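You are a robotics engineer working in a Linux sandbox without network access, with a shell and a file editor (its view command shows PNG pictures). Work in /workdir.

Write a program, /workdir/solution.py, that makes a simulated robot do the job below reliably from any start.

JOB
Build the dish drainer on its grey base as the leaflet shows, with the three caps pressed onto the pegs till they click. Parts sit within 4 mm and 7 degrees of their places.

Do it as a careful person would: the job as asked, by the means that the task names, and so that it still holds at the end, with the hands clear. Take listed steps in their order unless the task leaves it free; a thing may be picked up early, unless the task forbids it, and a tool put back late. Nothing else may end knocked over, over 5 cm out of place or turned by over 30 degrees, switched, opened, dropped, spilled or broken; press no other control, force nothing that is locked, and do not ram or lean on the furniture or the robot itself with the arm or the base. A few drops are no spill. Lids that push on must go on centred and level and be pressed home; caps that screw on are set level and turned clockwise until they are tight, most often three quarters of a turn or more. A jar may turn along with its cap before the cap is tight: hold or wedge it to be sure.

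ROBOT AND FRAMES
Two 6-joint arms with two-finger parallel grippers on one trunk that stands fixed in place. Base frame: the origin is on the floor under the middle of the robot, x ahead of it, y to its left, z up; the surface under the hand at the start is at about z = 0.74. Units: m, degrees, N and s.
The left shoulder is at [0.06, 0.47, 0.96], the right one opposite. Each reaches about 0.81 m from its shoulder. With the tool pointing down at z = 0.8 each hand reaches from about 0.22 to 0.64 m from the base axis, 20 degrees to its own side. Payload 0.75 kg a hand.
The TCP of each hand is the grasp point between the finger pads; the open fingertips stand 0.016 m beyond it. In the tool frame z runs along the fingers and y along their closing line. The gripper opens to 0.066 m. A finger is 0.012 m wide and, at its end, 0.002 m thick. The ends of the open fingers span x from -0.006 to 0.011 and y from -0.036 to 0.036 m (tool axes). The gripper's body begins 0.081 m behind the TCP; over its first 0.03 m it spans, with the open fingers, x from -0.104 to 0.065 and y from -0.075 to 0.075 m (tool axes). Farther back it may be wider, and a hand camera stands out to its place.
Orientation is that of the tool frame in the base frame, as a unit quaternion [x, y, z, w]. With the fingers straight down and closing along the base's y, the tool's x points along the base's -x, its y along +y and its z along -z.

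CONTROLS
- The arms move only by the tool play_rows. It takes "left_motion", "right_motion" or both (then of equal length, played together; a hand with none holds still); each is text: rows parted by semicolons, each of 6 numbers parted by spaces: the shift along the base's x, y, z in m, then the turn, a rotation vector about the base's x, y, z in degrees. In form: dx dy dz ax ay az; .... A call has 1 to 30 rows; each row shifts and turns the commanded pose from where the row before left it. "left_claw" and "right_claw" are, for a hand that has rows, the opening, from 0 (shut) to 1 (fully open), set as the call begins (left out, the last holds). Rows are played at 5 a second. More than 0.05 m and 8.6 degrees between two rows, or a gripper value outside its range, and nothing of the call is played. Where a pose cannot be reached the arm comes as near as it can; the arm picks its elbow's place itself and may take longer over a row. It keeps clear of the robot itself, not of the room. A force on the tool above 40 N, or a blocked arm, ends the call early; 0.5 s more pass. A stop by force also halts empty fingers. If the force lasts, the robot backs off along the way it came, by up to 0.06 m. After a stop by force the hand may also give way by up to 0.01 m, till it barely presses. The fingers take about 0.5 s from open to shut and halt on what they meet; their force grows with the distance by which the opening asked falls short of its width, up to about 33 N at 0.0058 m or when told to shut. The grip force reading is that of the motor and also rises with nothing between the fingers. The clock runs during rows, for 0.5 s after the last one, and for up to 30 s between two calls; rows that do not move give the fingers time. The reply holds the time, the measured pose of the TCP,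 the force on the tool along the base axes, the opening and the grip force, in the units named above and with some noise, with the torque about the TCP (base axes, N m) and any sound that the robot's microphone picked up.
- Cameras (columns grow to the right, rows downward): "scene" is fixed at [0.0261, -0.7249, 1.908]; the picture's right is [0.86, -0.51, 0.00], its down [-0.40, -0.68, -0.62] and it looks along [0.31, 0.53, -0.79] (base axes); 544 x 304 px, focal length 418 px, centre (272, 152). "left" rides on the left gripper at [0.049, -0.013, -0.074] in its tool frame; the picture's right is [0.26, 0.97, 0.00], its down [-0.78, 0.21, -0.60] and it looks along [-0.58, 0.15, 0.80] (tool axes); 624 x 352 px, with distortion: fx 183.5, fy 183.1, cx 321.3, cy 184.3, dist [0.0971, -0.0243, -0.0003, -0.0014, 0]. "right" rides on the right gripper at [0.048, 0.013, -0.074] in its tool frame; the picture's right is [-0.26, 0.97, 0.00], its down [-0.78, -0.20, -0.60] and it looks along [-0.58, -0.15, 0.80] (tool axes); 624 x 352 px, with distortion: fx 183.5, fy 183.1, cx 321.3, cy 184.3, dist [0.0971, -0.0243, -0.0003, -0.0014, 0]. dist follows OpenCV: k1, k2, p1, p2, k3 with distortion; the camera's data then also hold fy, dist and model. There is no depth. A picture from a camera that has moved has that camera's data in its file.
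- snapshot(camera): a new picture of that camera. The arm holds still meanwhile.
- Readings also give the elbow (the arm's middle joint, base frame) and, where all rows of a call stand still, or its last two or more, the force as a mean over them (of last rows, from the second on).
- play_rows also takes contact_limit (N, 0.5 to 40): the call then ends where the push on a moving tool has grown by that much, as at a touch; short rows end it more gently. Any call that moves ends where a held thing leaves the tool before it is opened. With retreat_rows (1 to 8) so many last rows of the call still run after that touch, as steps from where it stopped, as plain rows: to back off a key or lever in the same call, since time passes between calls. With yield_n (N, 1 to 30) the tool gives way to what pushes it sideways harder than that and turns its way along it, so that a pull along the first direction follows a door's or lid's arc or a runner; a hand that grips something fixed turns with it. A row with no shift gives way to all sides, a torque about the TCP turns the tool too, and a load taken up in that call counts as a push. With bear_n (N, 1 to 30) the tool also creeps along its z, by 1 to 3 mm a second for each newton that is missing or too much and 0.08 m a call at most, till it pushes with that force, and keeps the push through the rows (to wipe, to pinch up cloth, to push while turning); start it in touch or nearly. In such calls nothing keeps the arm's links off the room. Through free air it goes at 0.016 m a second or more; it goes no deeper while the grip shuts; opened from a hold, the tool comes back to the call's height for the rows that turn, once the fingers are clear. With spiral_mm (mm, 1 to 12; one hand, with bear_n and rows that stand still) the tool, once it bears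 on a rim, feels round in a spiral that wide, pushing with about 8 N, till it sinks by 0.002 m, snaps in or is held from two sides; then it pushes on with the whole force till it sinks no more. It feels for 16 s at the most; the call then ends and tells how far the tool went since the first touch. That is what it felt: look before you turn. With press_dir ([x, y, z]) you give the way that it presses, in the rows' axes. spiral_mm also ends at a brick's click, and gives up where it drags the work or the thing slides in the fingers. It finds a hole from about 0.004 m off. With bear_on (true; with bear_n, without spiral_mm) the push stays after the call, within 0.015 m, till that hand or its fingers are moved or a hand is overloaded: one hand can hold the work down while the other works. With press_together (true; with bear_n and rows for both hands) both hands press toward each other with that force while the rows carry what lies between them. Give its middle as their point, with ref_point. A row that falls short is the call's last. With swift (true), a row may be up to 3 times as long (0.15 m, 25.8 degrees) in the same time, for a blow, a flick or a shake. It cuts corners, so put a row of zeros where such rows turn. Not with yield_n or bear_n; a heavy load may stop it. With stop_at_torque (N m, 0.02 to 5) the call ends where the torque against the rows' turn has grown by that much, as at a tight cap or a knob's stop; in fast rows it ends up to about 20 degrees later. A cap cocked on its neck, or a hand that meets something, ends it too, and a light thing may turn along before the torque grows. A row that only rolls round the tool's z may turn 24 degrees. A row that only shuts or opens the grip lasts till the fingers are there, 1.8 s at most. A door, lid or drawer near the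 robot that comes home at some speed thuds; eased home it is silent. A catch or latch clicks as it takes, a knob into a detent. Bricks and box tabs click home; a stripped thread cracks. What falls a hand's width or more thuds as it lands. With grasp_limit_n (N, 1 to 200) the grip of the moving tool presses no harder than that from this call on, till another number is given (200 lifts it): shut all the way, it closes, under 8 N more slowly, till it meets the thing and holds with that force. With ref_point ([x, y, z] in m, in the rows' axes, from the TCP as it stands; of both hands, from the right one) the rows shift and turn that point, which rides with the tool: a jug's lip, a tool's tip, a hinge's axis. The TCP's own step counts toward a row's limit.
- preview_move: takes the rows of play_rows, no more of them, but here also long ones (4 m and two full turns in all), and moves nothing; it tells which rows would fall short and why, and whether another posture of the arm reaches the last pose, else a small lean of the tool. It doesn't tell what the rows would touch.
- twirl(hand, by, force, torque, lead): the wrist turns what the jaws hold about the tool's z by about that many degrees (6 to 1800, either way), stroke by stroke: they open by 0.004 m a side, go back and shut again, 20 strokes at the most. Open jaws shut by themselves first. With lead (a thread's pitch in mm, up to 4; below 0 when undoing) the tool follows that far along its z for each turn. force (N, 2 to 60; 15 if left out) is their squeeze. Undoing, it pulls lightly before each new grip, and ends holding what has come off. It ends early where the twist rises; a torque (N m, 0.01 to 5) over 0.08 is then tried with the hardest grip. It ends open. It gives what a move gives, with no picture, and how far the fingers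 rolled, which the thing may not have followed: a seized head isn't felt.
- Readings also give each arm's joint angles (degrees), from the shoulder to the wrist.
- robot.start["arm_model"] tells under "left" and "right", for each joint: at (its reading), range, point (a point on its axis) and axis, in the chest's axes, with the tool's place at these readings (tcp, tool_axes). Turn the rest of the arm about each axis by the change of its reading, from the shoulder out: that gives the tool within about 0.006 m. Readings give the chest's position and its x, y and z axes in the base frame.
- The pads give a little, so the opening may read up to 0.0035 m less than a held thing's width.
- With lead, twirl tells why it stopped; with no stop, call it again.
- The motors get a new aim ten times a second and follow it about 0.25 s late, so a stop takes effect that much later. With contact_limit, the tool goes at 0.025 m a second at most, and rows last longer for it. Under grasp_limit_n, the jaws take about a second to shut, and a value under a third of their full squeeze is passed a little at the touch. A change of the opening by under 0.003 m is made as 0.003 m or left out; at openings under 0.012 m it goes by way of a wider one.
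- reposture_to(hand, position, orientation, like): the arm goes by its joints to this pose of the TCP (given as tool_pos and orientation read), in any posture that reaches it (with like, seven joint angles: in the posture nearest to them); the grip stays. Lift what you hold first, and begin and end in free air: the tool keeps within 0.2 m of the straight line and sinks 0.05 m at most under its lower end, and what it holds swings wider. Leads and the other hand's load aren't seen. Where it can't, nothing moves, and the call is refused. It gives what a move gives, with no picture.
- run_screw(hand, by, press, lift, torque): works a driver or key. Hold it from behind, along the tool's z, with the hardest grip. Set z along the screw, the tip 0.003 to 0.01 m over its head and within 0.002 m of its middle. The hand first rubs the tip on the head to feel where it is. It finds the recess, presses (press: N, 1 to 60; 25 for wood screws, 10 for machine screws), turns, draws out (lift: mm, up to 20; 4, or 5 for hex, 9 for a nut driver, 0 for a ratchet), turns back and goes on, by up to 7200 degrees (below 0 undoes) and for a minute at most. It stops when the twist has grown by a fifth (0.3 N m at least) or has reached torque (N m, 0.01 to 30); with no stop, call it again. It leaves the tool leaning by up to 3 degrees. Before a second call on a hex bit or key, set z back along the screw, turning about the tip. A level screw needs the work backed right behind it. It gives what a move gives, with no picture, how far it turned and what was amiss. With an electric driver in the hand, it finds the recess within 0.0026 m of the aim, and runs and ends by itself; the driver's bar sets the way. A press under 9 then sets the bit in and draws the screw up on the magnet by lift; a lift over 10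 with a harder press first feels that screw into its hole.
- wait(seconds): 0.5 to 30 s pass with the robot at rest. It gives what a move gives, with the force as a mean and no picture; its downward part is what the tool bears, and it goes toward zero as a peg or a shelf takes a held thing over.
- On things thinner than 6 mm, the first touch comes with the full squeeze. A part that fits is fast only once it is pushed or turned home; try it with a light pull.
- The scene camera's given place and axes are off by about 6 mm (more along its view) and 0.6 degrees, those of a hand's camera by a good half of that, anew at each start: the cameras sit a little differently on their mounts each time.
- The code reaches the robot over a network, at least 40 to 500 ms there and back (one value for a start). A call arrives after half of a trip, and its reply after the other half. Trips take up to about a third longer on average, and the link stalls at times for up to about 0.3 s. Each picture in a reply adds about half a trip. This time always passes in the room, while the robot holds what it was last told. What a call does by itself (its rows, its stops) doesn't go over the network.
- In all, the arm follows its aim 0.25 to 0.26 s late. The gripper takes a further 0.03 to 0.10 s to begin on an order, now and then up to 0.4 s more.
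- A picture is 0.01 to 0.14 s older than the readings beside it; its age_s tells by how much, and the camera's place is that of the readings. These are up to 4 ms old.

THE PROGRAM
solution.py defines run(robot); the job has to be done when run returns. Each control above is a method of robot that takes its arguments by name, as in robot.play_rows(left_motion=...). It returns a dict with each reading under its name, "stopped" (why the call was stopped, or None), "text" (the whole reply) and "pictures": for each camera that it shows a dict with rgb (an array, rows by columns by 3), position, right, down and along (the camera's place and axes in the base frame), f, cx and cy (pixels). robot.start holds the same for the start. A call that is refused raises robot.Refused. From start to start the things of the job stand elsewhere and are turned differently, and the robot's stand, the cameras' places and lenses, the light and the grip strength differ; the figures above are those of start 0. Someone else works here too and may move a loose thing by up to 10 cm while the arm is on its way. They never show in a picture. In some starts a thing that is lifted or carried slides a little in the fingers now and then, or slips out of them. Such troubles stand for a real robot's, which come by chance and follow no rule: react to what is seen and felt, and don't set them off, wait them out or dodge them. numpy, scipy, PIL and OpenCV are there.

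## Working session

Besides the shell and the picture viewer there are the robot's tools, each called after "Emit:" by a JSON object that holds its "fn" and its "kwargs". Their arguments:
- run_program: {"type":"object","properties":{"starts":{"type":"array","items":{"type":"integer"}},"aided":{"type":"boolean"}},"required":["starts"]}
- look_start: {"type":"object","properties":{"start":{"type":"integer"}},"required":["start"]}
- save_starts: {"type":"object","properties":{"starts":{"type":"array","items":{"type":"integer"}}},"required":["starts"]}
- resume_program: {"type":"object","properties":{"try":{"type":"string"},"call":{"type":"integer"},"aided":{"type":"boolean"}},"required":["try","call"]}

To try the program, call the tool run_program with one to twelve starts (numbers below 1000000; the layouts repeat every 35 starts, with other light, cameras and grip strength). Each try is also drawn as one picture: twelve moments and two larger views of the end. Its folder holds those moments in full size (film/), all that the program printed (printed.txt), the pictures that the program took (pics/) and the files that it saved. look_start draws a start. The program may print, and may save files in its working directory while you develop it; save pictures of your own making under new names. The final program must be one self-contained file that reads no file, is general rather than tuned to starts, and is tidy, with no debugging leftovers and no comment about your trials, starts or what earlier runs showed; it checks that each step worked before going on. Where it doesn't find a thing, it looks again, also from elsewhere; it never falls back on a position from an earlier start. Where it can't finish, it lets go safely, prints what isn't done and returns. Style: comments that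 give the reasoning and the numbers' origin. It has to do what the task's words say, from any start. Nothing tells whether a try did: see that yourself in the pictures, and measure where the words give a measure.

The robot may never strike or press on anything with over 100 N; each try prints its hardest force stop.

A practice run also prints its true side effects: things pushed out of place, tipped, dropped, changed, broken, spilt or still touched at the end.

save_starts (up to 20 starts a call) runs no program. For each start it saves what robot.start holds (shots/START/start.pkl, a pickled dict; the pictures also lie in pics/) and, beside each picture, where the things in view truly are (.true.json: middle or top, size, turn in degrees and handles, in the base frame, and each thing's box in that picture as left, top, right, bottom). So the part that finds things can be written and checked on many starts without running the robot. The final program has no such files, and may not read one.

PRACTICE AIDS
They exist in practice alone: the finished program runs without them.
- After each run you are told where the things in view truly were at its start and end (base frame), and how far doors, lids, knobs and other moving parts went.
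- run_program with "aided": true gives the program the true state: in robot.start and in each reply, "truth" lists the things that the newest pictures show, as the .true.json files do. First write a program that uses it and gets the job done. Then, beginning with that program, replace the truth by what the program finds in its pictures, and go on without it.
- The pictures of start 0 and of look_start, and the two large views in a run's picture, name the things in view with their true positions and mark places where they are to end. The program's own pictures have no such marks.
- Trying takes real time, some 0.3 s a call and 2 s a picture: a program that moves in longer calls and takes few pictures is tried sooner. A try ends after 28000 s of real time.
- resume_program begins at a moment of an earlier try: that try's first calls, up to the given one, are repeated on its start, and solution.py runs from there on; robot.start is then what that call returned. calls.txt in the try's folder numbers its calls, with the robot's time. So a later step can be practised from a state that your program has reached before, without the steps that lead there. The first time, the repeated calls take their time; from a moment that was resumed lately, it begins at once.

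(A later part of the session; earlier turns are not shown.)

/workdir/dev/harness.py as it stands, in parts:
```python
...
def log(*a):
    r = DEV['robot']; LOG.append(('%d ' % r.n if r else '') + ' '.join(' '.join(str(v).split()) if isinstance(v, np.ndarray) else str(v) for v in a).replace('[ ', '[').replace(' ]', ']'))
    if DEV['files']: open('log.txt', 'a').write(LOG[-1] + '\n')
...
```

```bash
cd /workdir; cat dev/replay.py tmp/w3.py; python3 - <<'E'
import pickle
L=pickle.load(open('runs/032_start39/log.pkl','rb'))
for n,name,kw,r in L:
    if n in (195,):
        for t in r['truth']: print({k:v for k,v in t.items() if k not in('box',)})
        print([k for k in r])
E
ls runs/032_start39/*.pkl
```

```text
import sys,glob,os; sys.path.insert(0,'/workdir'); os.chdir('/workdir')
for f in sorted(glob.glob('/workdir/src/[a-y]_*.py'))+['dev/harness.py']: exec(compile(open(f).read(),f,'exec'))
from tools import *
def picture_data(f):
    d=json.load(open(f.replace('.png','.json'))); d['rgb']=cv2.imread(f)[...,::-1].copy(); return d
class Replay:
    class Refused(Exception): pass
    class End(BaseException): pass
    def __init__(s,run,after=0,until=10**6):
        s.log=[l for l in pickle.load(open(f'/workdir/runs/{run}/log.pkl','rb'))]; s.i=0; s.n=after; s.last={}; s.truth=[]
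        s.start=pickle.load(open(f'/workdir/runs/{run}/start.pkl','rb')) if os.path.exists(f'/workdir/runs/{run}/start.pkl') else None
        snaps=[l[0] for l in s.log if l[1]=='snapshot']
        files=sorted([f for f in glob.glob(f'/workdir/runs/{run}/pics/*.png') if '/000_' not in f and 'scene' not in f],key=lambda f:int(f.split('/')[-1].split('_')[0]))
        s.files=dict(zip(snaps,files if len(files)<=len(snaps) or s.log[0][0]==1 else files[-len(snaps):]))
        s.log=[l for l in s.log if after<l[0]<=until]; DEV['robot']=s; s.prev=None
    def __getattr__(s,name):
        if name.startswith('__'): raise AttributeError(name)
        def call(**kw):
            skipped=None
            while True:
                if s.i>=len(s.log): raise Replay.End()
                n,what,k,r=s.log[s.i]
                if what==name or what=='snapshot': break
                s.i+=1; skipped=r
            if skipped is not None:
                for arm in s.job.arms.values(): arm.read(skipped)
                s.prev=skipped
            if what!=name: return s.prev
            s.i+=1; r=dict(r); s.n=n; s.last=r
            if name=='snapshot': r['pictures']={k['camera']:picture_data(s.files[n])}; s.truth=r.get('truth',[])
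            else: s.prev=r
            return r
        return call
def from_checkpoint(run,n,until=10**6):
    r=Replay(run,n,until); r.job=loads(open(f'/workdir/runs/{run}/ck{n:04d}.pkl','rb').read()); return r.job
def from_checkpoint(run,n,until=10**6):
    r=Replay(run,n,until); r.job=loads(open(f'/workdir/runs/{run}/ck{n:04d}.pkl','rb').read())
    for a in r.job.arms.values(): a.__dict__.setdefault('whites',[])
    return r.job
exec(open('/workdir/dev/replay.py').read())
job=from_checkpoint(sys.argv[1],int(sys.argv[2]),int(sys.argv[3])); upgrade(job)
t=time.time()
try: job.resume()
except (Replay.End,Stopped,Trouble) as e: print(repr(e))
print('\n'.join(l[:190] for l in LOG)); print(time.time()-t)
{'name': 'drainer base', 'centre': [0.375, -0.015, 0.75], 'size': [0.33, 0.23, 0.02], 'yaw': -92.0, 'tilt': 0, 'foot_top_z': [0.74, 0.76]}
{'name': 'notched bearer', 'centre': [0.38, 0.105, 0.759], 'size': [0.02, 0.2, 0.026], 'yaw': -92.0, 'tilt': 0, 'foot_top_z': [0.746, 0.772]}
{'name': 'notched bearer', 'centre': [0.37, -0.135, 0.759], 'size': [0.02, 0.2, 0.026], 'yaw': -92.0, 'tilt': 0, 'foot_top_z': [0.746, 0.772]}
{'name': 'hoop rail', 'centre': [0.407, 0.253, 0.754], 'size': [0.3, 0.022, 0.028], 'yaw': 0.0, 'tilt': 0, 'foot_top_z': [0.74, 0.768]}
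{'name': 'hoop rail', 'centre': [0.378, -0.013, 0.8], 'size': [0.3, 0.022, 0.028], 'yaw': 55.0, 'tilt': 1, 'foot_top_z': [0.785, 0.814]}
{'name': 'peg rail', 'centre': [0.426, 0.356, 0.761], 'size': [0.3, 0.022, 0.043], 'yaw': 1.0, 'tilt': 0, 'foot_top_z': [0.74, 0.783]}
{'name': 'plate hoop', 'centre': [0.528, -0.23, 0.794], 'size': [0.013, 0.084, 0.098], 'yaw': -86.0, 'tilt': 0, 'foot_top_z': [0.745, 0.843]}
{'name': 'plate hoop', 'centre': [0.531, -0.274, 0.794], 'size': [0.013, 0.084, 0.098], 'yaw': -86.0, 'tilt': 0, 'foot_top_z': [0.745, 0.843]}
{'name': 'plate hoop', 'centre': [0.535, -0.318, 0.794], 'size': [0.013, 0.084, 0.098], 'yaw': -86.0, 'tilt': 0, 'foot_top_z': [0.745, 0.843]}
{'name': 'plate hoop', 'centre': [0.538, -0.361, 0.794], 'size': [0.013, 0.084, 0.098], 'yaw': -86.0, 'tilt': 0, 'foot_top_z': [0.745, 0.843]}
{'name': 'plate hoop', 'centre': [0.541, -0.405, 0.794], 'size': [0.013, 0.084, 0.098], 'yaw': -86.0, 'tilt': 0, 'foot_top_z': [0.745, 0.843]}
{'name': 'glass peg', 'centre': [0.437, -0.259, 0.8], 'size': [0.014, 0.014, 0.11], 'yaw': -86.0, 'tilt': 0, 'foot_top_z': [0.745, 0.855]}
{'name': 'glass peg', 'centre': [0.442, -0.325, 0.8], 'size': [0.014, 0.014, 0.11], 'yaw': -86.0, 'tilt': 0, 'foot_top_z': [0.745, 0.855]}
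{'name': 'glass peg', 'centre': [0.447, -0.39, 0.8], 'size': [0.014, 0.014, 0.11], 'yaw': -86.0, 'tilt': 0, 'foot_top_z': [0.745, 0.855]}
{'name': 'cutlery cup', 'centre': [0.325, -0.261, 0.785], 'size': [0.055, 0.055, 0.089], 'yaw': -74.0, 'tilt': 0, 'foot_top_z': [0.74, 0.829]}
{'name': 'peg cap', 'centre': [0.286, -0.378, 0.749], 'size': [0.018, 0.018, 0.018], 'yaw': 116.0, 'tilt': 0, 'foot_top_z': [0.74, 0.758]}
['stopped', 'text', 'taken', 'truth']
runs/032_start39/ck0037.pkl
runs/032_start39/ck0088.pkl
runs/032_start39/ck0147.pkl
runs/032_start39/ck0177.pkl
runs/032_start39/ck0303.pkl
runs/032_start39/ck0324.pkl
runs/032_start39/ck0343.pkl
runs/032_start39/ck0353.pkl
runs/032_start39/ck0362.pkl
runs/032_start39/ck0483.pkl
runs/032_start39/ck0493.pkl
runs/032_start39/ck0505.pkl
runs/032_start39/ck0517.pkl
runs/032_start39/log.pkl
runs/032_start39/start.pkl
```

```bash
cd /workdir/runs; for s in 35 37 38 39 40 42 45; do echo "== $s"; grep -B1 -E "TROUBLE|GIVEUP" 032_start$s/log.txt | grep -v "^--" | grep -v "does not go in" | grep -v plunge | cut -c1-210 | head -14; done
```

```text
== 35
64    WIDE [12.73 1.] [8.1 2.1 1.1 -0.1 0.1 0.]
64 TROUBLE the cap is not where it was
220    see [0.1 0. -0.3] hoop rail [-0. 0. -0. -0. 0. -0.] 40/0.93 c0.99 ODD bearer 28/0.29 c3152/0.59
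220 TROUBLE the bearer is not where it was
868   !! right hand out of reach, approached as far as the arm can: row 6 (row 6: joint 2 at its end (1 is at the shoulder); short by 0.004 m and 0.0 degrees)
868 TROUBLE out of reach
899   !! right hand out of reach, approached as far as the arm can: row 5 (row 5: joint 2 at its end (1 is at the shoulder); short by 0.004 m and 0.0 degrees)
899 TROUBLE out of reach
950   !! left hand out of reach, approached as far as the arm can: row 1 (row 1: joint 2 at its end (1 is at the shoulder); short by 0.016 m and 1.0 degrees)
950 TROUBLE out of reach
975    see [0. 0.4 0.3] cap [-0. 0. -0. -0. -0. 0.] 5/0.61 c0.91 ODD tray 8/0.25 c14708/0.62 ODD bearer 9/0.21 c704/0.60 ODD peg rail 20/0.07 c1188/0.29 ODD hoop 31/0.18 c1056/0.57 ODD hoop 27/0.30 c440/0.61 OD
975 TROUBLE the tray is not where it was
1008 confirm tray [0.754 -0.65   0.74]: 148 0.07 colour 0.06
1008 TROUBLE not found: tray, bearer, bearer, hoop rail, hoop rail, peg rail, hoop, hoop, hoop, hoop, hoop, peg, peg, peg, cap, cap
== 37
243   END [-0.9 0.7 -1.9 1.2 -3.8 0.2]
243 TROUBLE the peg rail is not home
285   END [-0.6 0.5 -2.8 0.2 -5.4 -0.1]
285 TROUBLE the peg rail is not home
324   END [0.9 1.7 -2.4 0.6 -5.6 -0.7]
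324 TROUBLE the peg rail is not home
362   END [0. -0.2 -2.5 0.5 -4.6 0.3]
362 TROUBLE the peg rail is not home
395   END [0.9 -0.9 -3.5 0. -5.4 0.3]
395 TROUBLE the peg rail is not home
433   END [1.2 -0.2 -2.7 0.5 -5.5 -0.2]
433 TROUBLE the peg rail is not home
465   END [0. 0.9 -3.1 0.2 -5.5 -0.3]
465 TROUBLE the peg rail is not home
== 38
83   !! stopped in row 14 (right hand): the held thing left the tool; the commanded pose is now the measured one
83 TROUBLE stopped in row 14 (right hand): the held thing left the tool; the commanded pose is now the measured one
130    WIDE [47.19 0.71] [9.1 0. 0. 0. -0. 0.]
130 TROUBLE the bearer is not where it was
592    see [0.2 -0.1 0.2] hoop rail [0. 0. 0.1 0. -0.1 0.] 36/1.00 c1.00 ODD bearer 7/0.06 c112/0.54
592 TROUBLE the bearer is not where it was
== 39
343    see [-0.1 0. 0.2] hoop rail [-0. -0. -0. -0. 0. 0.] 51/0.67 c0.78 ODD bearer 4/0.19 c152/0.24
343 TROUBLE the bearer is not where it was
483    see [-0. 0.1 0.1] hoop rail [0.1 -0.1 0.7 -0. -0.3 0.] 32/0.17 c0.92 ODD tray 19/0.18 c21312/0.61
483 TROUBLE the tray is not where it was
517 confirm tray [0.558 -0.695  0.74]: 67 0.07 colour 0.15
517 TROUBLE not found: tray, bearer, bearer, hoop rail
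== 40
123   !! right hand out of reach, approached as far as the arm can: row 1 (row 1: joint 2 at its end (1 is at the shoulder); short by 0.009 m and 0.0 degrees)
123 TROUBLE out of reach
127    WIDE [65.62 0.65] [-0.7 -11.5 -5.5 -0.5 1.4 6.5]
127 TROUBLE the bearer is not where it was
151    WIDE [58.4 0.36] [6.6 -5.3 -0. 0. -0. 1.7]
151 TROUBLE the bearer is not where it was
183   !! stops so far: 1, the hardest at 43 N | stopped in row 1 (right hand): the force on the tool passed its limit at 43 N (the readings are from after the stop); the commanded pose is now the measured one
183 TROUBLE stopped in row 1 (right hand): the force on the tool passed its limit at 43 N (the readings are from after the stop); the commanded pose is now the measured one
201   !! stops so far: 1, the hardest at 43 N
201 TROUBLE the bearer is not between the fingers
229   !! stops so far: 1, the hardest at 43 N
229 TROUBLE the bearer is not between the fingers
256   !! stops so far: 1, the hardest at 43 N
256 TROUBLE the bearer is not between the fingers
== 42
122   !! right hand out of reach, approached as far as the arm can: row 1 (row 1: joint 2 at its end (1 is at the shoulder); short by 0.004 m and 0.0 degrees) | stops so far: 1, the hardest at 40 N | stopped in
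122 TROUBLE stopped in row 2 (right hand): the force on the tool passed its limit at 40 N (the readings are from after the stop); the commanded pose is now the measured one
== 45
199   END [2.1 -0.9 3.5 0.5 -2.1 -0.8]
199 TROUBLE the hoop rail is not home
391    see [-0.2 -0.2 0.3] hoop [0. 0.2 0.2 -0.2 0.1 0.] 25/0.27 c0.20 ODD hoop 25/0.27 c748/0.20
391 TROUBLE the hoop is not where it was
468 confirm hoop [0.483 0.03  0.771]: 66 0.05 colour 0.28
468 TROUBLE not found: hoop
```

```bash
cd /workdir; cat src/e_kin.py; python3 - <<'E'
import pickle
s=pickle.load(open('runs/032_start39/start.pkl','rb'))
for j in s['arm_model']['left']['joints'] if 'joints' in s['arm_model']['left'] else s['arm_model']['left']: print(j)
E
grep -n -B12 -A3 "^868 TROUBLE" runs/032_start35/log.txt | cut -c1-200; grep -n -B10 -A3 "^123 TROUBLE" runs/032_start40/log.txt | cut -c1-200;  grep -n -B10 -A3 "^122 TROUBLE" runs/032_start42/log.txt | cut -c1-300
```

```text
# ----------------------------------------------------------------------------
# The arms' geometry, as the arm model in robot.start gives it. The six angles
# are: heading, shoulder, elbow, forearm roll, wrist bend and hand roll.
# ----------------------------------------------------------------------------
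SHOULDER = {"left": np.array([0.06, 0.47, 0.96]), "right": np.array([0.06, -0.47, 0.96])}
UPPER_ARM, FOREARM, HAND_LENGTH = np.array([0.06, 0.0, 0.3]), 0.3, 0.1997
JOINT_AXES = np.eye(3)[[2, 1, 1, 0, 1, 0]]
TOOL_AXES = np.array([[0.0, 0, 1], [0, 1, 0], [-1, 0, 0]])
JOINT_LOW = np.array([-175, -104, 2, -175, -105, -175]) * DEG
JOINT_HIGH = np.array([175, 70, 178, 175, 126, 175]) * DEG


def forward(hand, q):
    """The tool's pose, and a point on each joint's axis with that axis."""
    R, p, points, axes = np.eye(3), SHOULDER[hand], [], []
    links = (np.zeros(3), UPPER_ARM, np.zeros(3), (FOREARM, 0, 0), np.zeros(3), (HAND_LENGTH, 0, 0))
    for axis, angle, link in zip(JOINT_AXES, q - np.array([0, 0, np.pi / 2, 0, 0, 0]), links):
        points.append(p)
        axes.append(R @ axis)
        R = R @ rot(axis * angle)
        p = p + R @ link
    return pose(R @ TOOL_AXES, p), np.array(points), np.array(axes)


def jacobian(hand, q):
    """Shift of the TCP and turn of the tool, in base axes, for a turn of each joint."""
    T, points, axes = forward(hand, q)
    return np.c_[np.cross(axes, T[:3, 3] - points), axes].T


def wrist_of(hand, T):
    """From the shoulder to the wrist; T may be a stack of poses."""
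    return T[..., :3, 3] - HAND_LENGTH * T[..., :3, 2] - SHOULDER[hand]


def inverse(hand, T, near=None):
    """The angles with the elbow up; the arm is stretched toward what it cannot reach. The wrist may bend
    either way: the one is taken that leaves the forearm's roll nearest to that of 'near', or to zero."""
    x, y, z = np.moveaxis(wrist_of(hand, T), -1, 0)
    a, d = np.linalg.norm(UPPER_ARM), np.sqrt(x * x + y * y + z * z)
    at_shoulder = np.arccos(np.clip((a * a + d * d - FOREARM ** 2) / (2 * a * d), -1, 1))
    at_elbow = np.arccos(np.clip((d * d - a * a - FOREARM ** 2) / (2 * a * FOREARM), -1, 1))
    crank = np.arctan2(UPPER_ARM[0], UPPER_ARM[2])
    turn, shoulder, elbow = np.arctan2(y, x), np.arctan2(np.hypot(x, y), z) - at_shoulder - crank, at_elbow + crank
    ahead = heading(turn) * np.sin(shoulder + elbow)[..., None] + UP * np.cos(shoulder + elbow)[..., None]
    left = heading(turn + np.pi / 2)
    R = np.stack([ahead, left, np.cross(ahead, left)], -2) @ T[..., :3, :3] @ TOOL_AXES.T
    roll, spin = np.arctan2(R[..., 1, 0], -R[..., 2, 0]), np.arctan2(R[..., 0, 1], R[..., 0, 2])
    other = np.abs(wrap(roll - (0 if near is None else near[3]))) > np.pi / 2
    bend = np.arccos(np.clip(R[..., 0, 0], -1, 1)) * np.where(other, -1, 1)
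    return np.stack([turn, shoulder, elbow, wrap(roll + np.pi * other), bend, wrap(spin + np.pi * other)], -1)


def refine(hand, q, T):
    """Angles near q that fit the pose T: a pose is read finer (0.03 mm, 0.04 degrees) than they are (0.03 degrees)."""
    now, weight = forward(hand, q)[0], 1 / np.repeat([0.03 * MM, 0.04 * DEG], 3)
    J = jacobian(hand, q) * weight[:, None]
    error = np.r_[T[:3, 3] - now[:3, 3], rotvec(T[:3, :3] @ now[:3, :3].T)] * weight
    return q + np.linalg.solve(J.T @ J + np.eye(6) / (0.1 * DEG) ** 2, J.T @ error)
at
range
point
axis
slides
tcp
tool_axes
412-841 CK cap t None
413-841 route cap 28.6
414-841 PICK right cap [0.544 -0.414 0.74] reach 0.490 lean 36 q456 41 62 -122
415-846    see [-0.4 0.5 -0.] cap [-0.1 0. 0. -0. -0. -0.] 15/1.00 c1.00
416-850    see [-0.2 0.1 0.2] cap [-0. -0. 0. 0. -0. -0.] 15/0.99 c1.00
417-854    see [-0.2 -0.1 0.2] cap [-0. 0. 0. 0. -0. 0.] 16/0.97 c1.00
418-859   shut 0.0171 [1.3 0.3 1.2 -0.1 -0.2 0.5]
419-861    see [-0. 0.1 -0.] cap [0.1 0.6 0.8 0.6 -0.1 -0.1] 6/0.97 c1.00
420-861 PLACE right cap [0.571 0.017 0.74] reach 0.588 lean 35 q456 2 37 -3
421-865    see [-0.3 0.1 0.5] cap [0.1 -0.1 -0. -0. -0.1 -0.1] 6/1.00 c1.00
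422-867    see [0. -0. -0.] cap [0. -0. 0. 0.1 -0. -0.] 6/1.00 c1.00
423-868   !! right hand out of reach, approached as far as the arm can: row 6 (row 6: joint 2 at its end (1 is at the shoulder); short by 0.004 m and 0.0 degrees)
424:868 TROUBLE out of reach
425-868 CK trouble t 1054.9
426-869 PLACE right cap [0.531 -0.063 0.74] reach 0.531 lean 35 q456 40 36 -70
427-873    see [-0.6 -0.3 -0.3] cap [0. -0.1 -0. 0.1 -0. -0.] 6/1.00 c1.00
64-104    see [0.1 -0.2 -0.1] bearer [0. -0. 0. 0. 0. 0.] 44/0.93 c1.00
65-105   down [-0.8 -0.1 -0.8] F [-0.6 2.6 5.1]
66-109    see [-0. 0. 0.1] bearer [0.6 -0. -0.3 0.1 -0.2 -0.1] 52/0.95 c1.00
67-109   END [0.6 -0. -0.3 0.1 -0.2 -0.1]
68-109 PICK right bearer [0.433 -0.015 0.746] reach 0.626 lean 12 q456 9 98 -129
69-114    see [-0.2 0.1 -0.7] bearer [-0.2 0.2 -0. -0. 0. -0.1] 33/0.84 c1.00 ODD cap 11/0.00 c676/0.00
70-117    see [0. 0.2 -0.4] bearer [0.2 0. 0. -0. -0. -0.] 31/0.82 c1.00
71-122    see [0. 0.1 -0.1] bearer [0. 0. 0. 0. 0. -0.] 33/0.07 c0.92
72-122    WIDE [26.49 0.91] [-1.2 -4.5 -0.3 -0.2 0.1 -0.3]
73-123   !! right hand out of reach, approached as far as the arm can: row 1 (row 1: joint 2 at its end (1 is at the shoulder); short by 0.009 m and 0.0 degrees)
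74:123 TROUBLE out of reach
75-123 CK trouble t 203.2
76-124 CK bearer t 204.7
77-124 route bearer 2.6
48-104   down [1.4 1.1 -0.8] F [0.7 -2.4 3.7]
49-108    see [0.2 -0.5 0.1] bearer [-1.2 -0.8 -0.7 0.2 0.2 0.5] 46/0.98 c1.00
50-108    WIDE [65.4 0.98] [-0.5 0.1 0.9 0.6 0.3 0.1]
51-108   END [-1.7 -0.7 0.2 0.8 0.5 0.6]
52-108 PICK right bearer [0.435 -0.007 0.746] reach 0.634 lean 12 q456 9 98 -130
53-113    see [-0.3 -0.1 -0.6] bearer [0. 0.7 -0. -0. 0. -0.2] 30/0.92 c1.00
54-118    see [-0.1 -0.4 0.1] bearer [0.2 -0.1 -0. -0. 0. -0.] 36/0.87 c1.00
55-121    see [-0.1 -0.1 -0.2] bearer [0. -0. 0. 0. 0. -0.] 36/0.17 c0.96
56-121    WIDE [36.68 0.78] [0. -3.9 0.3 -0.3 0.4 -1.6]
57-122   !! right hand out of reach, approached as far as the arm can: row 1 (row 1: joint 2 at its end (1 is at the shoulder); short by 0.004 m and 0.0 degrees) | stops so far: 1, the hardest at 40 N | stopped in row 2 (right hand): the force on the tool passed its limit at 40 N (the readings are f
58:122 TROUBLE stopped in row 2 (right hand): the force on the tool passed its limit at 40 N (the readings are from after the stop); the commanded pose is now the measured one
59-122 CK trouble t 224.6
60-123   !! stops so far: 1, the hardest at 40 N
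61-123 CK bearer t 226.4
```

```bash
cd /workdir; cat > tmp/tr.py <<'E'
import pickle,sys
L=pickle.load(open('/workdir/runs/%s/log.pkl'%sys.argv[1],'rb')); a,b=int(sys.argv[2]),int(sys.argv[3]); pat=sys.argv[4] if len(sys.argv)>4 else ''
last={}
for n,name,kw,r in L:
    if name=='snapshot' and a<=n<=b:
        rows=['%s %s y%d t%d'%(t['name'].split()[-1][:6],t['centre'],t['yaw'],t['tilt']) for t in r.get('truth',[]) if any(p in t['name'] for p in pat.split(','))]
        new=[x for x in rows if x not in last]; last=rows
        if new: print(n,' | '.join(new))
E
grep -n -A22 "^950 TROUBLE" runs/032_start35/log.txt | cut -c1-200 | head -30; python3 tmp/tr.py 032_start35 930 975 base,cap; echo; sed -n '/^379 /,/^400 /p' runs/032_start45/log.txt | cut -c1-200;  python3 tmp/tr.py 032_start45 370 400 "plate hoop"
```

```text
472:950 TROUBLE out of reach
473-950 CK trouble t 1158.8
474-951 CK cap t 1160.4
475-951 route cap 10.8
476-951 PICK left cap [0.572 0.016 0.74] reach 0.588 lean 36 q456 -31 47 56
477-955    see [0.3 0.1 -0.1] cap [0. -0.1 -0. 0. 0. -0.] 15/0.98 c1.00 ODD bearer 11/0.00 c2716/0.33
478-960    see [-0.1 -0. -0.] cap [0. 0. 0. -0. -0. -0.] 15/0.95 c1.00 ODD bearer 11/0.00 c1832/0.52
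479-965    see [0.1 0. 0.] cap [-0. 0. 0. -0. -0. -0.] 18/0.91 c0.99 ODD bearer 7/0.00 c2892/0.53
480-967   shut 0.0145 [0.3 0.3 -0.3 -0.2 0.1 0.]
481-969    see [0. 0. 0.] cap [0.2 -0.1 0.4 -0.2 -0.3 0.] 6/0.81 c1.00 ODD bearer 10/0.00 c2172/0.55
482-969 PLACE left cap [0.445 0.165 0.866] reach 0.461 lean 35 q456 -41 59 100
483-973    see [0.1 0.8 0.4] cap [0. -0. -0. -0. -0. 0.] 3/0.00 c0.89 ODD bearer 15/0.08 c776/0.55 ODD peg rail 10/0.00 c756/0.22 ODD hoop 30/0.22 c980/0.58 ODD hoop 27/0.33 c412/0.60 ODD cap 7/0.00 c
484-975    see [0. 0.4 0.3] cap [-0. 0. -0. -0. -0. 0.] 5/0.61 c0.91 ODD tray 8/0.25 c14708/0.62 ODD bearer 9/0.21 c704/0.60 ODD peg rail 20/0.07 c1188/0.29 ODD hoop 31/0.18 c1056/0.57 ODD hoop 27/0.3
485-975 TROUBLE the tray is not where it was
486-975 CK trouble t None
487-976 SEARCH False ('tray', array([0.372, 0.065, 0.74]))
488-984    see [0.1 -0. 0.]
489-984    see [0.1 -0.2 0.1]
490-984    see [-0.1 0. 0.]
491-984    see [-0. 0. 0.]
492-984 CK search t None
493-984 SEARCH True ('tray', array([0.372, 0.065, 0.74]))
494-996    see [0.1 0.1 -0.]
930 base [0.378, 0.071, 0.75] y-88 t0 | cap [0.453, 0.11, 0.875] y0 t0
955 base [0.368, 0.074, 0.75] y-86 t0 | cap [0.442, 0.115, 0.875] y2 t0

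372 hoop [0.647, -0.238, 0.794] y-90 t0 | hoop [0.647, -0.282, 0.794] y-90 t0 | hoop [0.647, -0.326, 0.794] y-90 t0 | hoop [0.648, -0.37, 0.794] y-90 t0 | hoop [0.646, -0.414, 0.82] y-89 t1
376 hoop [0.483, 0.019, 0.862] y-140 t2
378 hoop [0.48, 0.024, 0.845] y-140 t0
387 hoop [0.481, 0.025, 0.816] y-140 t0
391 hoop [0.483, 0.019, 0.795] y-143 t3
```

```bash
cd /workdir/runs; grep -l -E "left the tool|slipped out" */log.txt | tr '\n' ' '; echo; for f in 03*/log.txt; do echo "$f picks $(grep -c PICK $f) slip $(grep -c -E 'TROUBLE.*(left the tool|slipped out)' $f) wideheld $(grep -A1 -E 'see.*' $f | grep -c WIDE)"; done; grep -B8 -A14 -E "^83 TROUBLE" 032_start38/log.txt | cut -c1-170; python3 ../tmp/tr.py 032_start38 70 95 bearer
```

```text
030_start22/log.txt 032_start37/log.txt 032_start38/log.txt 
030_start22/log.txt picks 3 slip 0 wideheld 0
030_start3/log.txt picks 7 slip 0 wideheld 0
030_start8/log.txt picks 0 slip 0 wideheld 0
031_start3/log.txt picks 9 slip 0 wideheld 2
032_start35/log.txt picks 23 slip 0 wideheld 7
032_start36/log.txt picks 4 slip 0 wideheld 1
032_start37/log.txt picks 23 slip 1 wideheld 43
032_start38/log.txt picks 22 slip 1 wideheld 21
032_start39/log.txt picks 7 slip 0 wideheld 13
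032_start40/log.txt picks 26 slip 0 wideheld 28
032_start41/log.txt picks 30 slip 0 wideheld 19
032_start42/log.txt picks 22 slip 0 wideheld 15
032_start43/log.txt picks 3 slip 0 wideheld 3
032_start44/log.txt picks 33 slip 0 wideheld 11
032_start45/log.txt picks 8 slip 0 wideheld 11
032_start46/log.txt picks 3 slip 0 wideheld 1
70    see [0.6 -0.3 -0.2] bearer [0.1 -0.8 0. -0. -0. 0.2] 46/0.98 c1.00
70    WIDE [62.74 0.98] [-1.4 -0.1 1.2 -0.8 0.1 -0.1]
75    see [0.2 -0.2 0.3] bearer [0.5 -0.1 -0.5 -0.1 0. -0.] 38/0.99 c1.00
77    see [-0.3 0.3 -0.2] bearer [0.3 0. -0.3 -0. -0. 0.] 40/0.93 c1.00
79   shut 0.019 [-0.3 0.3 1. -0. -0.2 0.2]
81    see [-0.1 -0.1 -0.1] bearer [0.4 0.3 -0.6 -0. -0.3 -0.2] 28/0.99 c1.00
81 PLACE right bearer [0.346 -0.143 0.746] reach 0.411 lean 12 q456 -16 38 69
83   !! stopped in row 14 (right hand): the held thing left the tool; the commanded pose is now the measured one
83 TROUBLE stopped in row 14 (right hand): the held thing left the tool; the commanded pose is now the measured one
83 CK trouble t 147.5
85 SEARCH False ('bearer', array([0.348, -0.077,  0.79]))
94    see [0.5 -0.4 -0.2]
94    see [-0. 0.1 -0.]
94    see [0.1 0.2 0.]
94    see [0.1 -0.2 -0.1]
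94 CK search t None
94 confirm bearer [0.345 -0.066  0.74]: 99 0.69 colour 1.00
94   found bearer [0.345 -0.066 0.74] False
94 CK bearer t None
94 route bearer 0.5
94 PICK left bearer [0.432 0.347 0.74] reach 0.392 lean 0 q456 0 40 -13
99    see [0.6 -0.4 -1.1] bearer [-0. 0.1 -0. -0. -0. -0.] 63/0.98 c1.00
102    see [-0. -0. 0.2] bearer [-0. 0. -0. -0. 0. -0.] 51/0.98 c1.00
70 bearer [0.438, 0.351, 0.753] y-95 t0 | bearer [0.363, -0.008, 0.759] y86 t0
81 bearer [0.363, -0.006, 0.788] y86 t1
88 bearer [0.355, -0.062, 0.759] y2 t0
```

```bash
cd /workdir; sed -n '/^899 TROUBLE/,/^955 /p' runs/032_start35/log.txt | cut -c1-220; python3 - <<'E'
import pickle,numpy as np
L=pickle.load(open('runs/032_start35/log.pkl','rb'))
for n,name,kw,r in L:
    if 931<=n<=951 and name=='play_rows':
        h='left' if 'left_motion' in kw else 'right'
        print(n,h,r[h+'_tool_pos'],r[h+'_contact_force'],r[h+'_joint angles'])
s=pickle.load(open('runs/032_start39/start.pkl','rb')); print(s['arm_model']['left']['range'])
E
```

```text
899 TROUBLE out of reach
899 CK trouble t 1092.4
900 PLACE right cap [0.531 -0.063 0.74] reach 0.530 lean 35 q456 41 36 -71
904    see [-0.6 -0.2 -0.3] cap [0. -0. -0.1 0. -0. -0.] 6/0.76 c1.00
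906    see [-0.1 0.2 -0.] cap [-0. 0. -0. 0.1 0. 0.] 6/0.76 c1.00
907   down [0.1 1. 0.4] F [-9.7 -7.2 5.8]
911    see [-0.4 -0.3 -0.] cap [-0.6 0.5 0.8 0. 0. 0.] 15/1.00 c1.00
911   END [-0.6 0.5 0.8 0. 0. 0.]
911 CK cap t None
911 route cap 29.2
911 PICK right cap [0.531 -0.062 0.74] reach 0.528 lean 36 q456 42 35 -72
914    see [0.2 0.1 -0.1] cap [0.1 0.6 0. -0. 0. 0.] 15/1.00 c1.00
919    see [-0.1 -0.1 -0.1] cap [0. -0. 0. 0. -0. 0.] 15/0.98 c1.00 ODD tray 18/0.20 c15344/0.68
921    see [-0.2 0. -0.] cap [0. -0. 0. 0. 0. 0.] 16/0.98 c1.00 ODD bearer 7/0.00 c3512/0.68
922   shut 0.0145 [0.5 1.1 -1.1 -0.3 -0. -0.1]
924    see [-0. -0.1 -0.1] cap [0. 0.4 0.7 0.4 -0. -0.] 6/0.81 c1.00
924 PLACE right cap [0.571 0.017 0.74] reach 0.588 lean 36 q456 2 37 -3
928    see [-0.2 -0.1 0.3] cap [0. -0. -0. 0. -0. -0.] 6/0.81 c1.00 ODD bearer 6/0.13 c68/0.12
930    see [-0. 0. 0.] cap [0. 0. 0. 0.1 0. 0.] 6/0.81 c1.00
931   down [1.5 -0.7 1.7] F [1. 0.4 2.5]
932   down [1.4 -0.8 0.3] F [2.7 2.9 3.1]
936    see [0.2 -0.1 0.2] cap [1.3 0. 0.4 0. 0. 0.] 15/1.00 c1.00 ODD bearer 13/0.03 c812/0.60
936   END [1.2 -0.1 0.3 0. 0. -0.]
936 PICK left cap [0.572 0.016 0.74] reach 0.671 lean 36 q456 -36 86 91
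942    see [0. 0. -0.4] cap [0.1 0.1 0. 0. -0. -0.] 14/1.00 c1.00 ODD bearer 8/0.20 c320/0.57
944    see [-0. 0. -0.2] cap [-0.1 0. 0. -0. -0. -0.] 16/0.93 c1.00
949    see [0.2 -0.2 0.] cap [0.1 0. -0. 0. -0. 0.] 12/0.91 c1.00
950   !! left hand out of reach, approached as far as the arm can: row 1 (row 1: joint 2 at its end (1 is at the shoulder); short by 0.016 m and 1.0 degrees)
950 TROUBLE out of reach
950 CK trouble t 1158.8
951 CK cap t 1160.4
951 route cap 10.8
951 PICK left cap [0.572 0.016 0.74] reach 0.588 lean 36 q456 -31 47 56
955    see [0.3 0.1 -0.1] cap [0. -0.1 -0. 0. 0. -0.] 15/0.98 c1.00 ODD bearer 11/0.00 c2716/0.33
931 right [0.5715, 0.0274, 0.7625] [1.0, 0.4, 2.5] [44.4, 70.8, 0.0, 35.0, -1.1, 36.6, -1.9]
932 right [0.5713, 0.0273, 0.7611] [2.7, 2.9, 3.1] [44.4, 70.8, 0.0, 35.4, -1.0, 36.1, -2.0]
933 right [0.5707, 0.0274, 0.7609] [-9.7, -8.6, 3.4] [44.4, 70.8, 0.0, 35.4, -0.7, 36.2, -2.3]
934 right [0.5711, 0.027, 0.7608] [-3.5, -4.1, 3.3] [44.5, 70.8, 0.0, 35.3, -1.7, 36.3, -1.8]
935 right [0.5598, 0.0161, 0.7969] [12.4, 12.2, -4.9] [44.3, 61.1, 0.0, 48.1, -0.4, 33.0, -2.7]
937 right [0.5141, -0.0305, 1.0808] [-0.1, -0.6, -4.9] [44.5, 34.0, 0.0, 43.7, -1.5, 64.8, -1.0]
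938 right [0.2783, -0.5252, 1.0833] [5.7, 0.3, 2.6] [-12.0, -26.1, 0.0, 110.9, -2.5, 93.8, -12.5]
939 right [0.2748, -0.5192, 1.0347] [2.4, -1.1, 3.2] [-10.7, -27.8, 0.0, 121.5, -2.5, 84.1, -11.3]
940 left [0.4986, 0.0857, 0.9231] [-11.4, 6.9, -1.0] [30.5, 49.7, 0.0, 43.8, 33.0, 85.3, -92.9]
941 left [0.5149, 0.076, 0.8097] [-14.5, 8.7, 3.1] [30.5, 63.0, 0.0, 39.7, 33.6, 78.0, -98.8]
943 left [0.5127, 0.0738, 0.7707] [-13.8, 7.8, 2.6] [30.7, 66.9, 0.0, 39.5, 34.6, 75.0, -101.4]
945 left [0.515, 0.0702, 0.7575] [0.1, 2.6, 6.2] [30.9, 68.1, 0.0, 39.8, 34.9, 72.3, -101.6]
946 left [0.5151, 0.07, 0.757] [-8.9, 9.1, 6.8] [30.9, 68.2, 0.0, 39.6, 34.9, 72.4, -101.5]
947 left [0.5152, 0.0698, 0.7565] [3.8, 2.5, 6.7] [31.0, 68.3, 0.0, 39.4, 34.8, 72.3, -101.5]
948 left [0.5151, 0.0697, 0.7563] [-3.4, 9.5, 8.3] [31.0, 68.7, 0.0, 38.8, 34.6, 72.8, -101.0]
950 left [0.5158, 0.068, 0.7546] [-7.9, 10.7, 6.1] [31.2, 70.0, 0.0, 36.3, 34.2, 74.1, -100.2]
951 left [0.5021, 0.0719, 0.7767] [14.3, -8.4, -4.9] [31.6, 64.9, 0.0, 42.2, 33.8, 75.3, -100.9]
[[-175.0, 175.0], [-104.0, 70.0], [0.0, 0.0], [2.0, 178.0], [-175.0, 175.0], [-105.0, 126.0], [-175.0, 175.0]]
```

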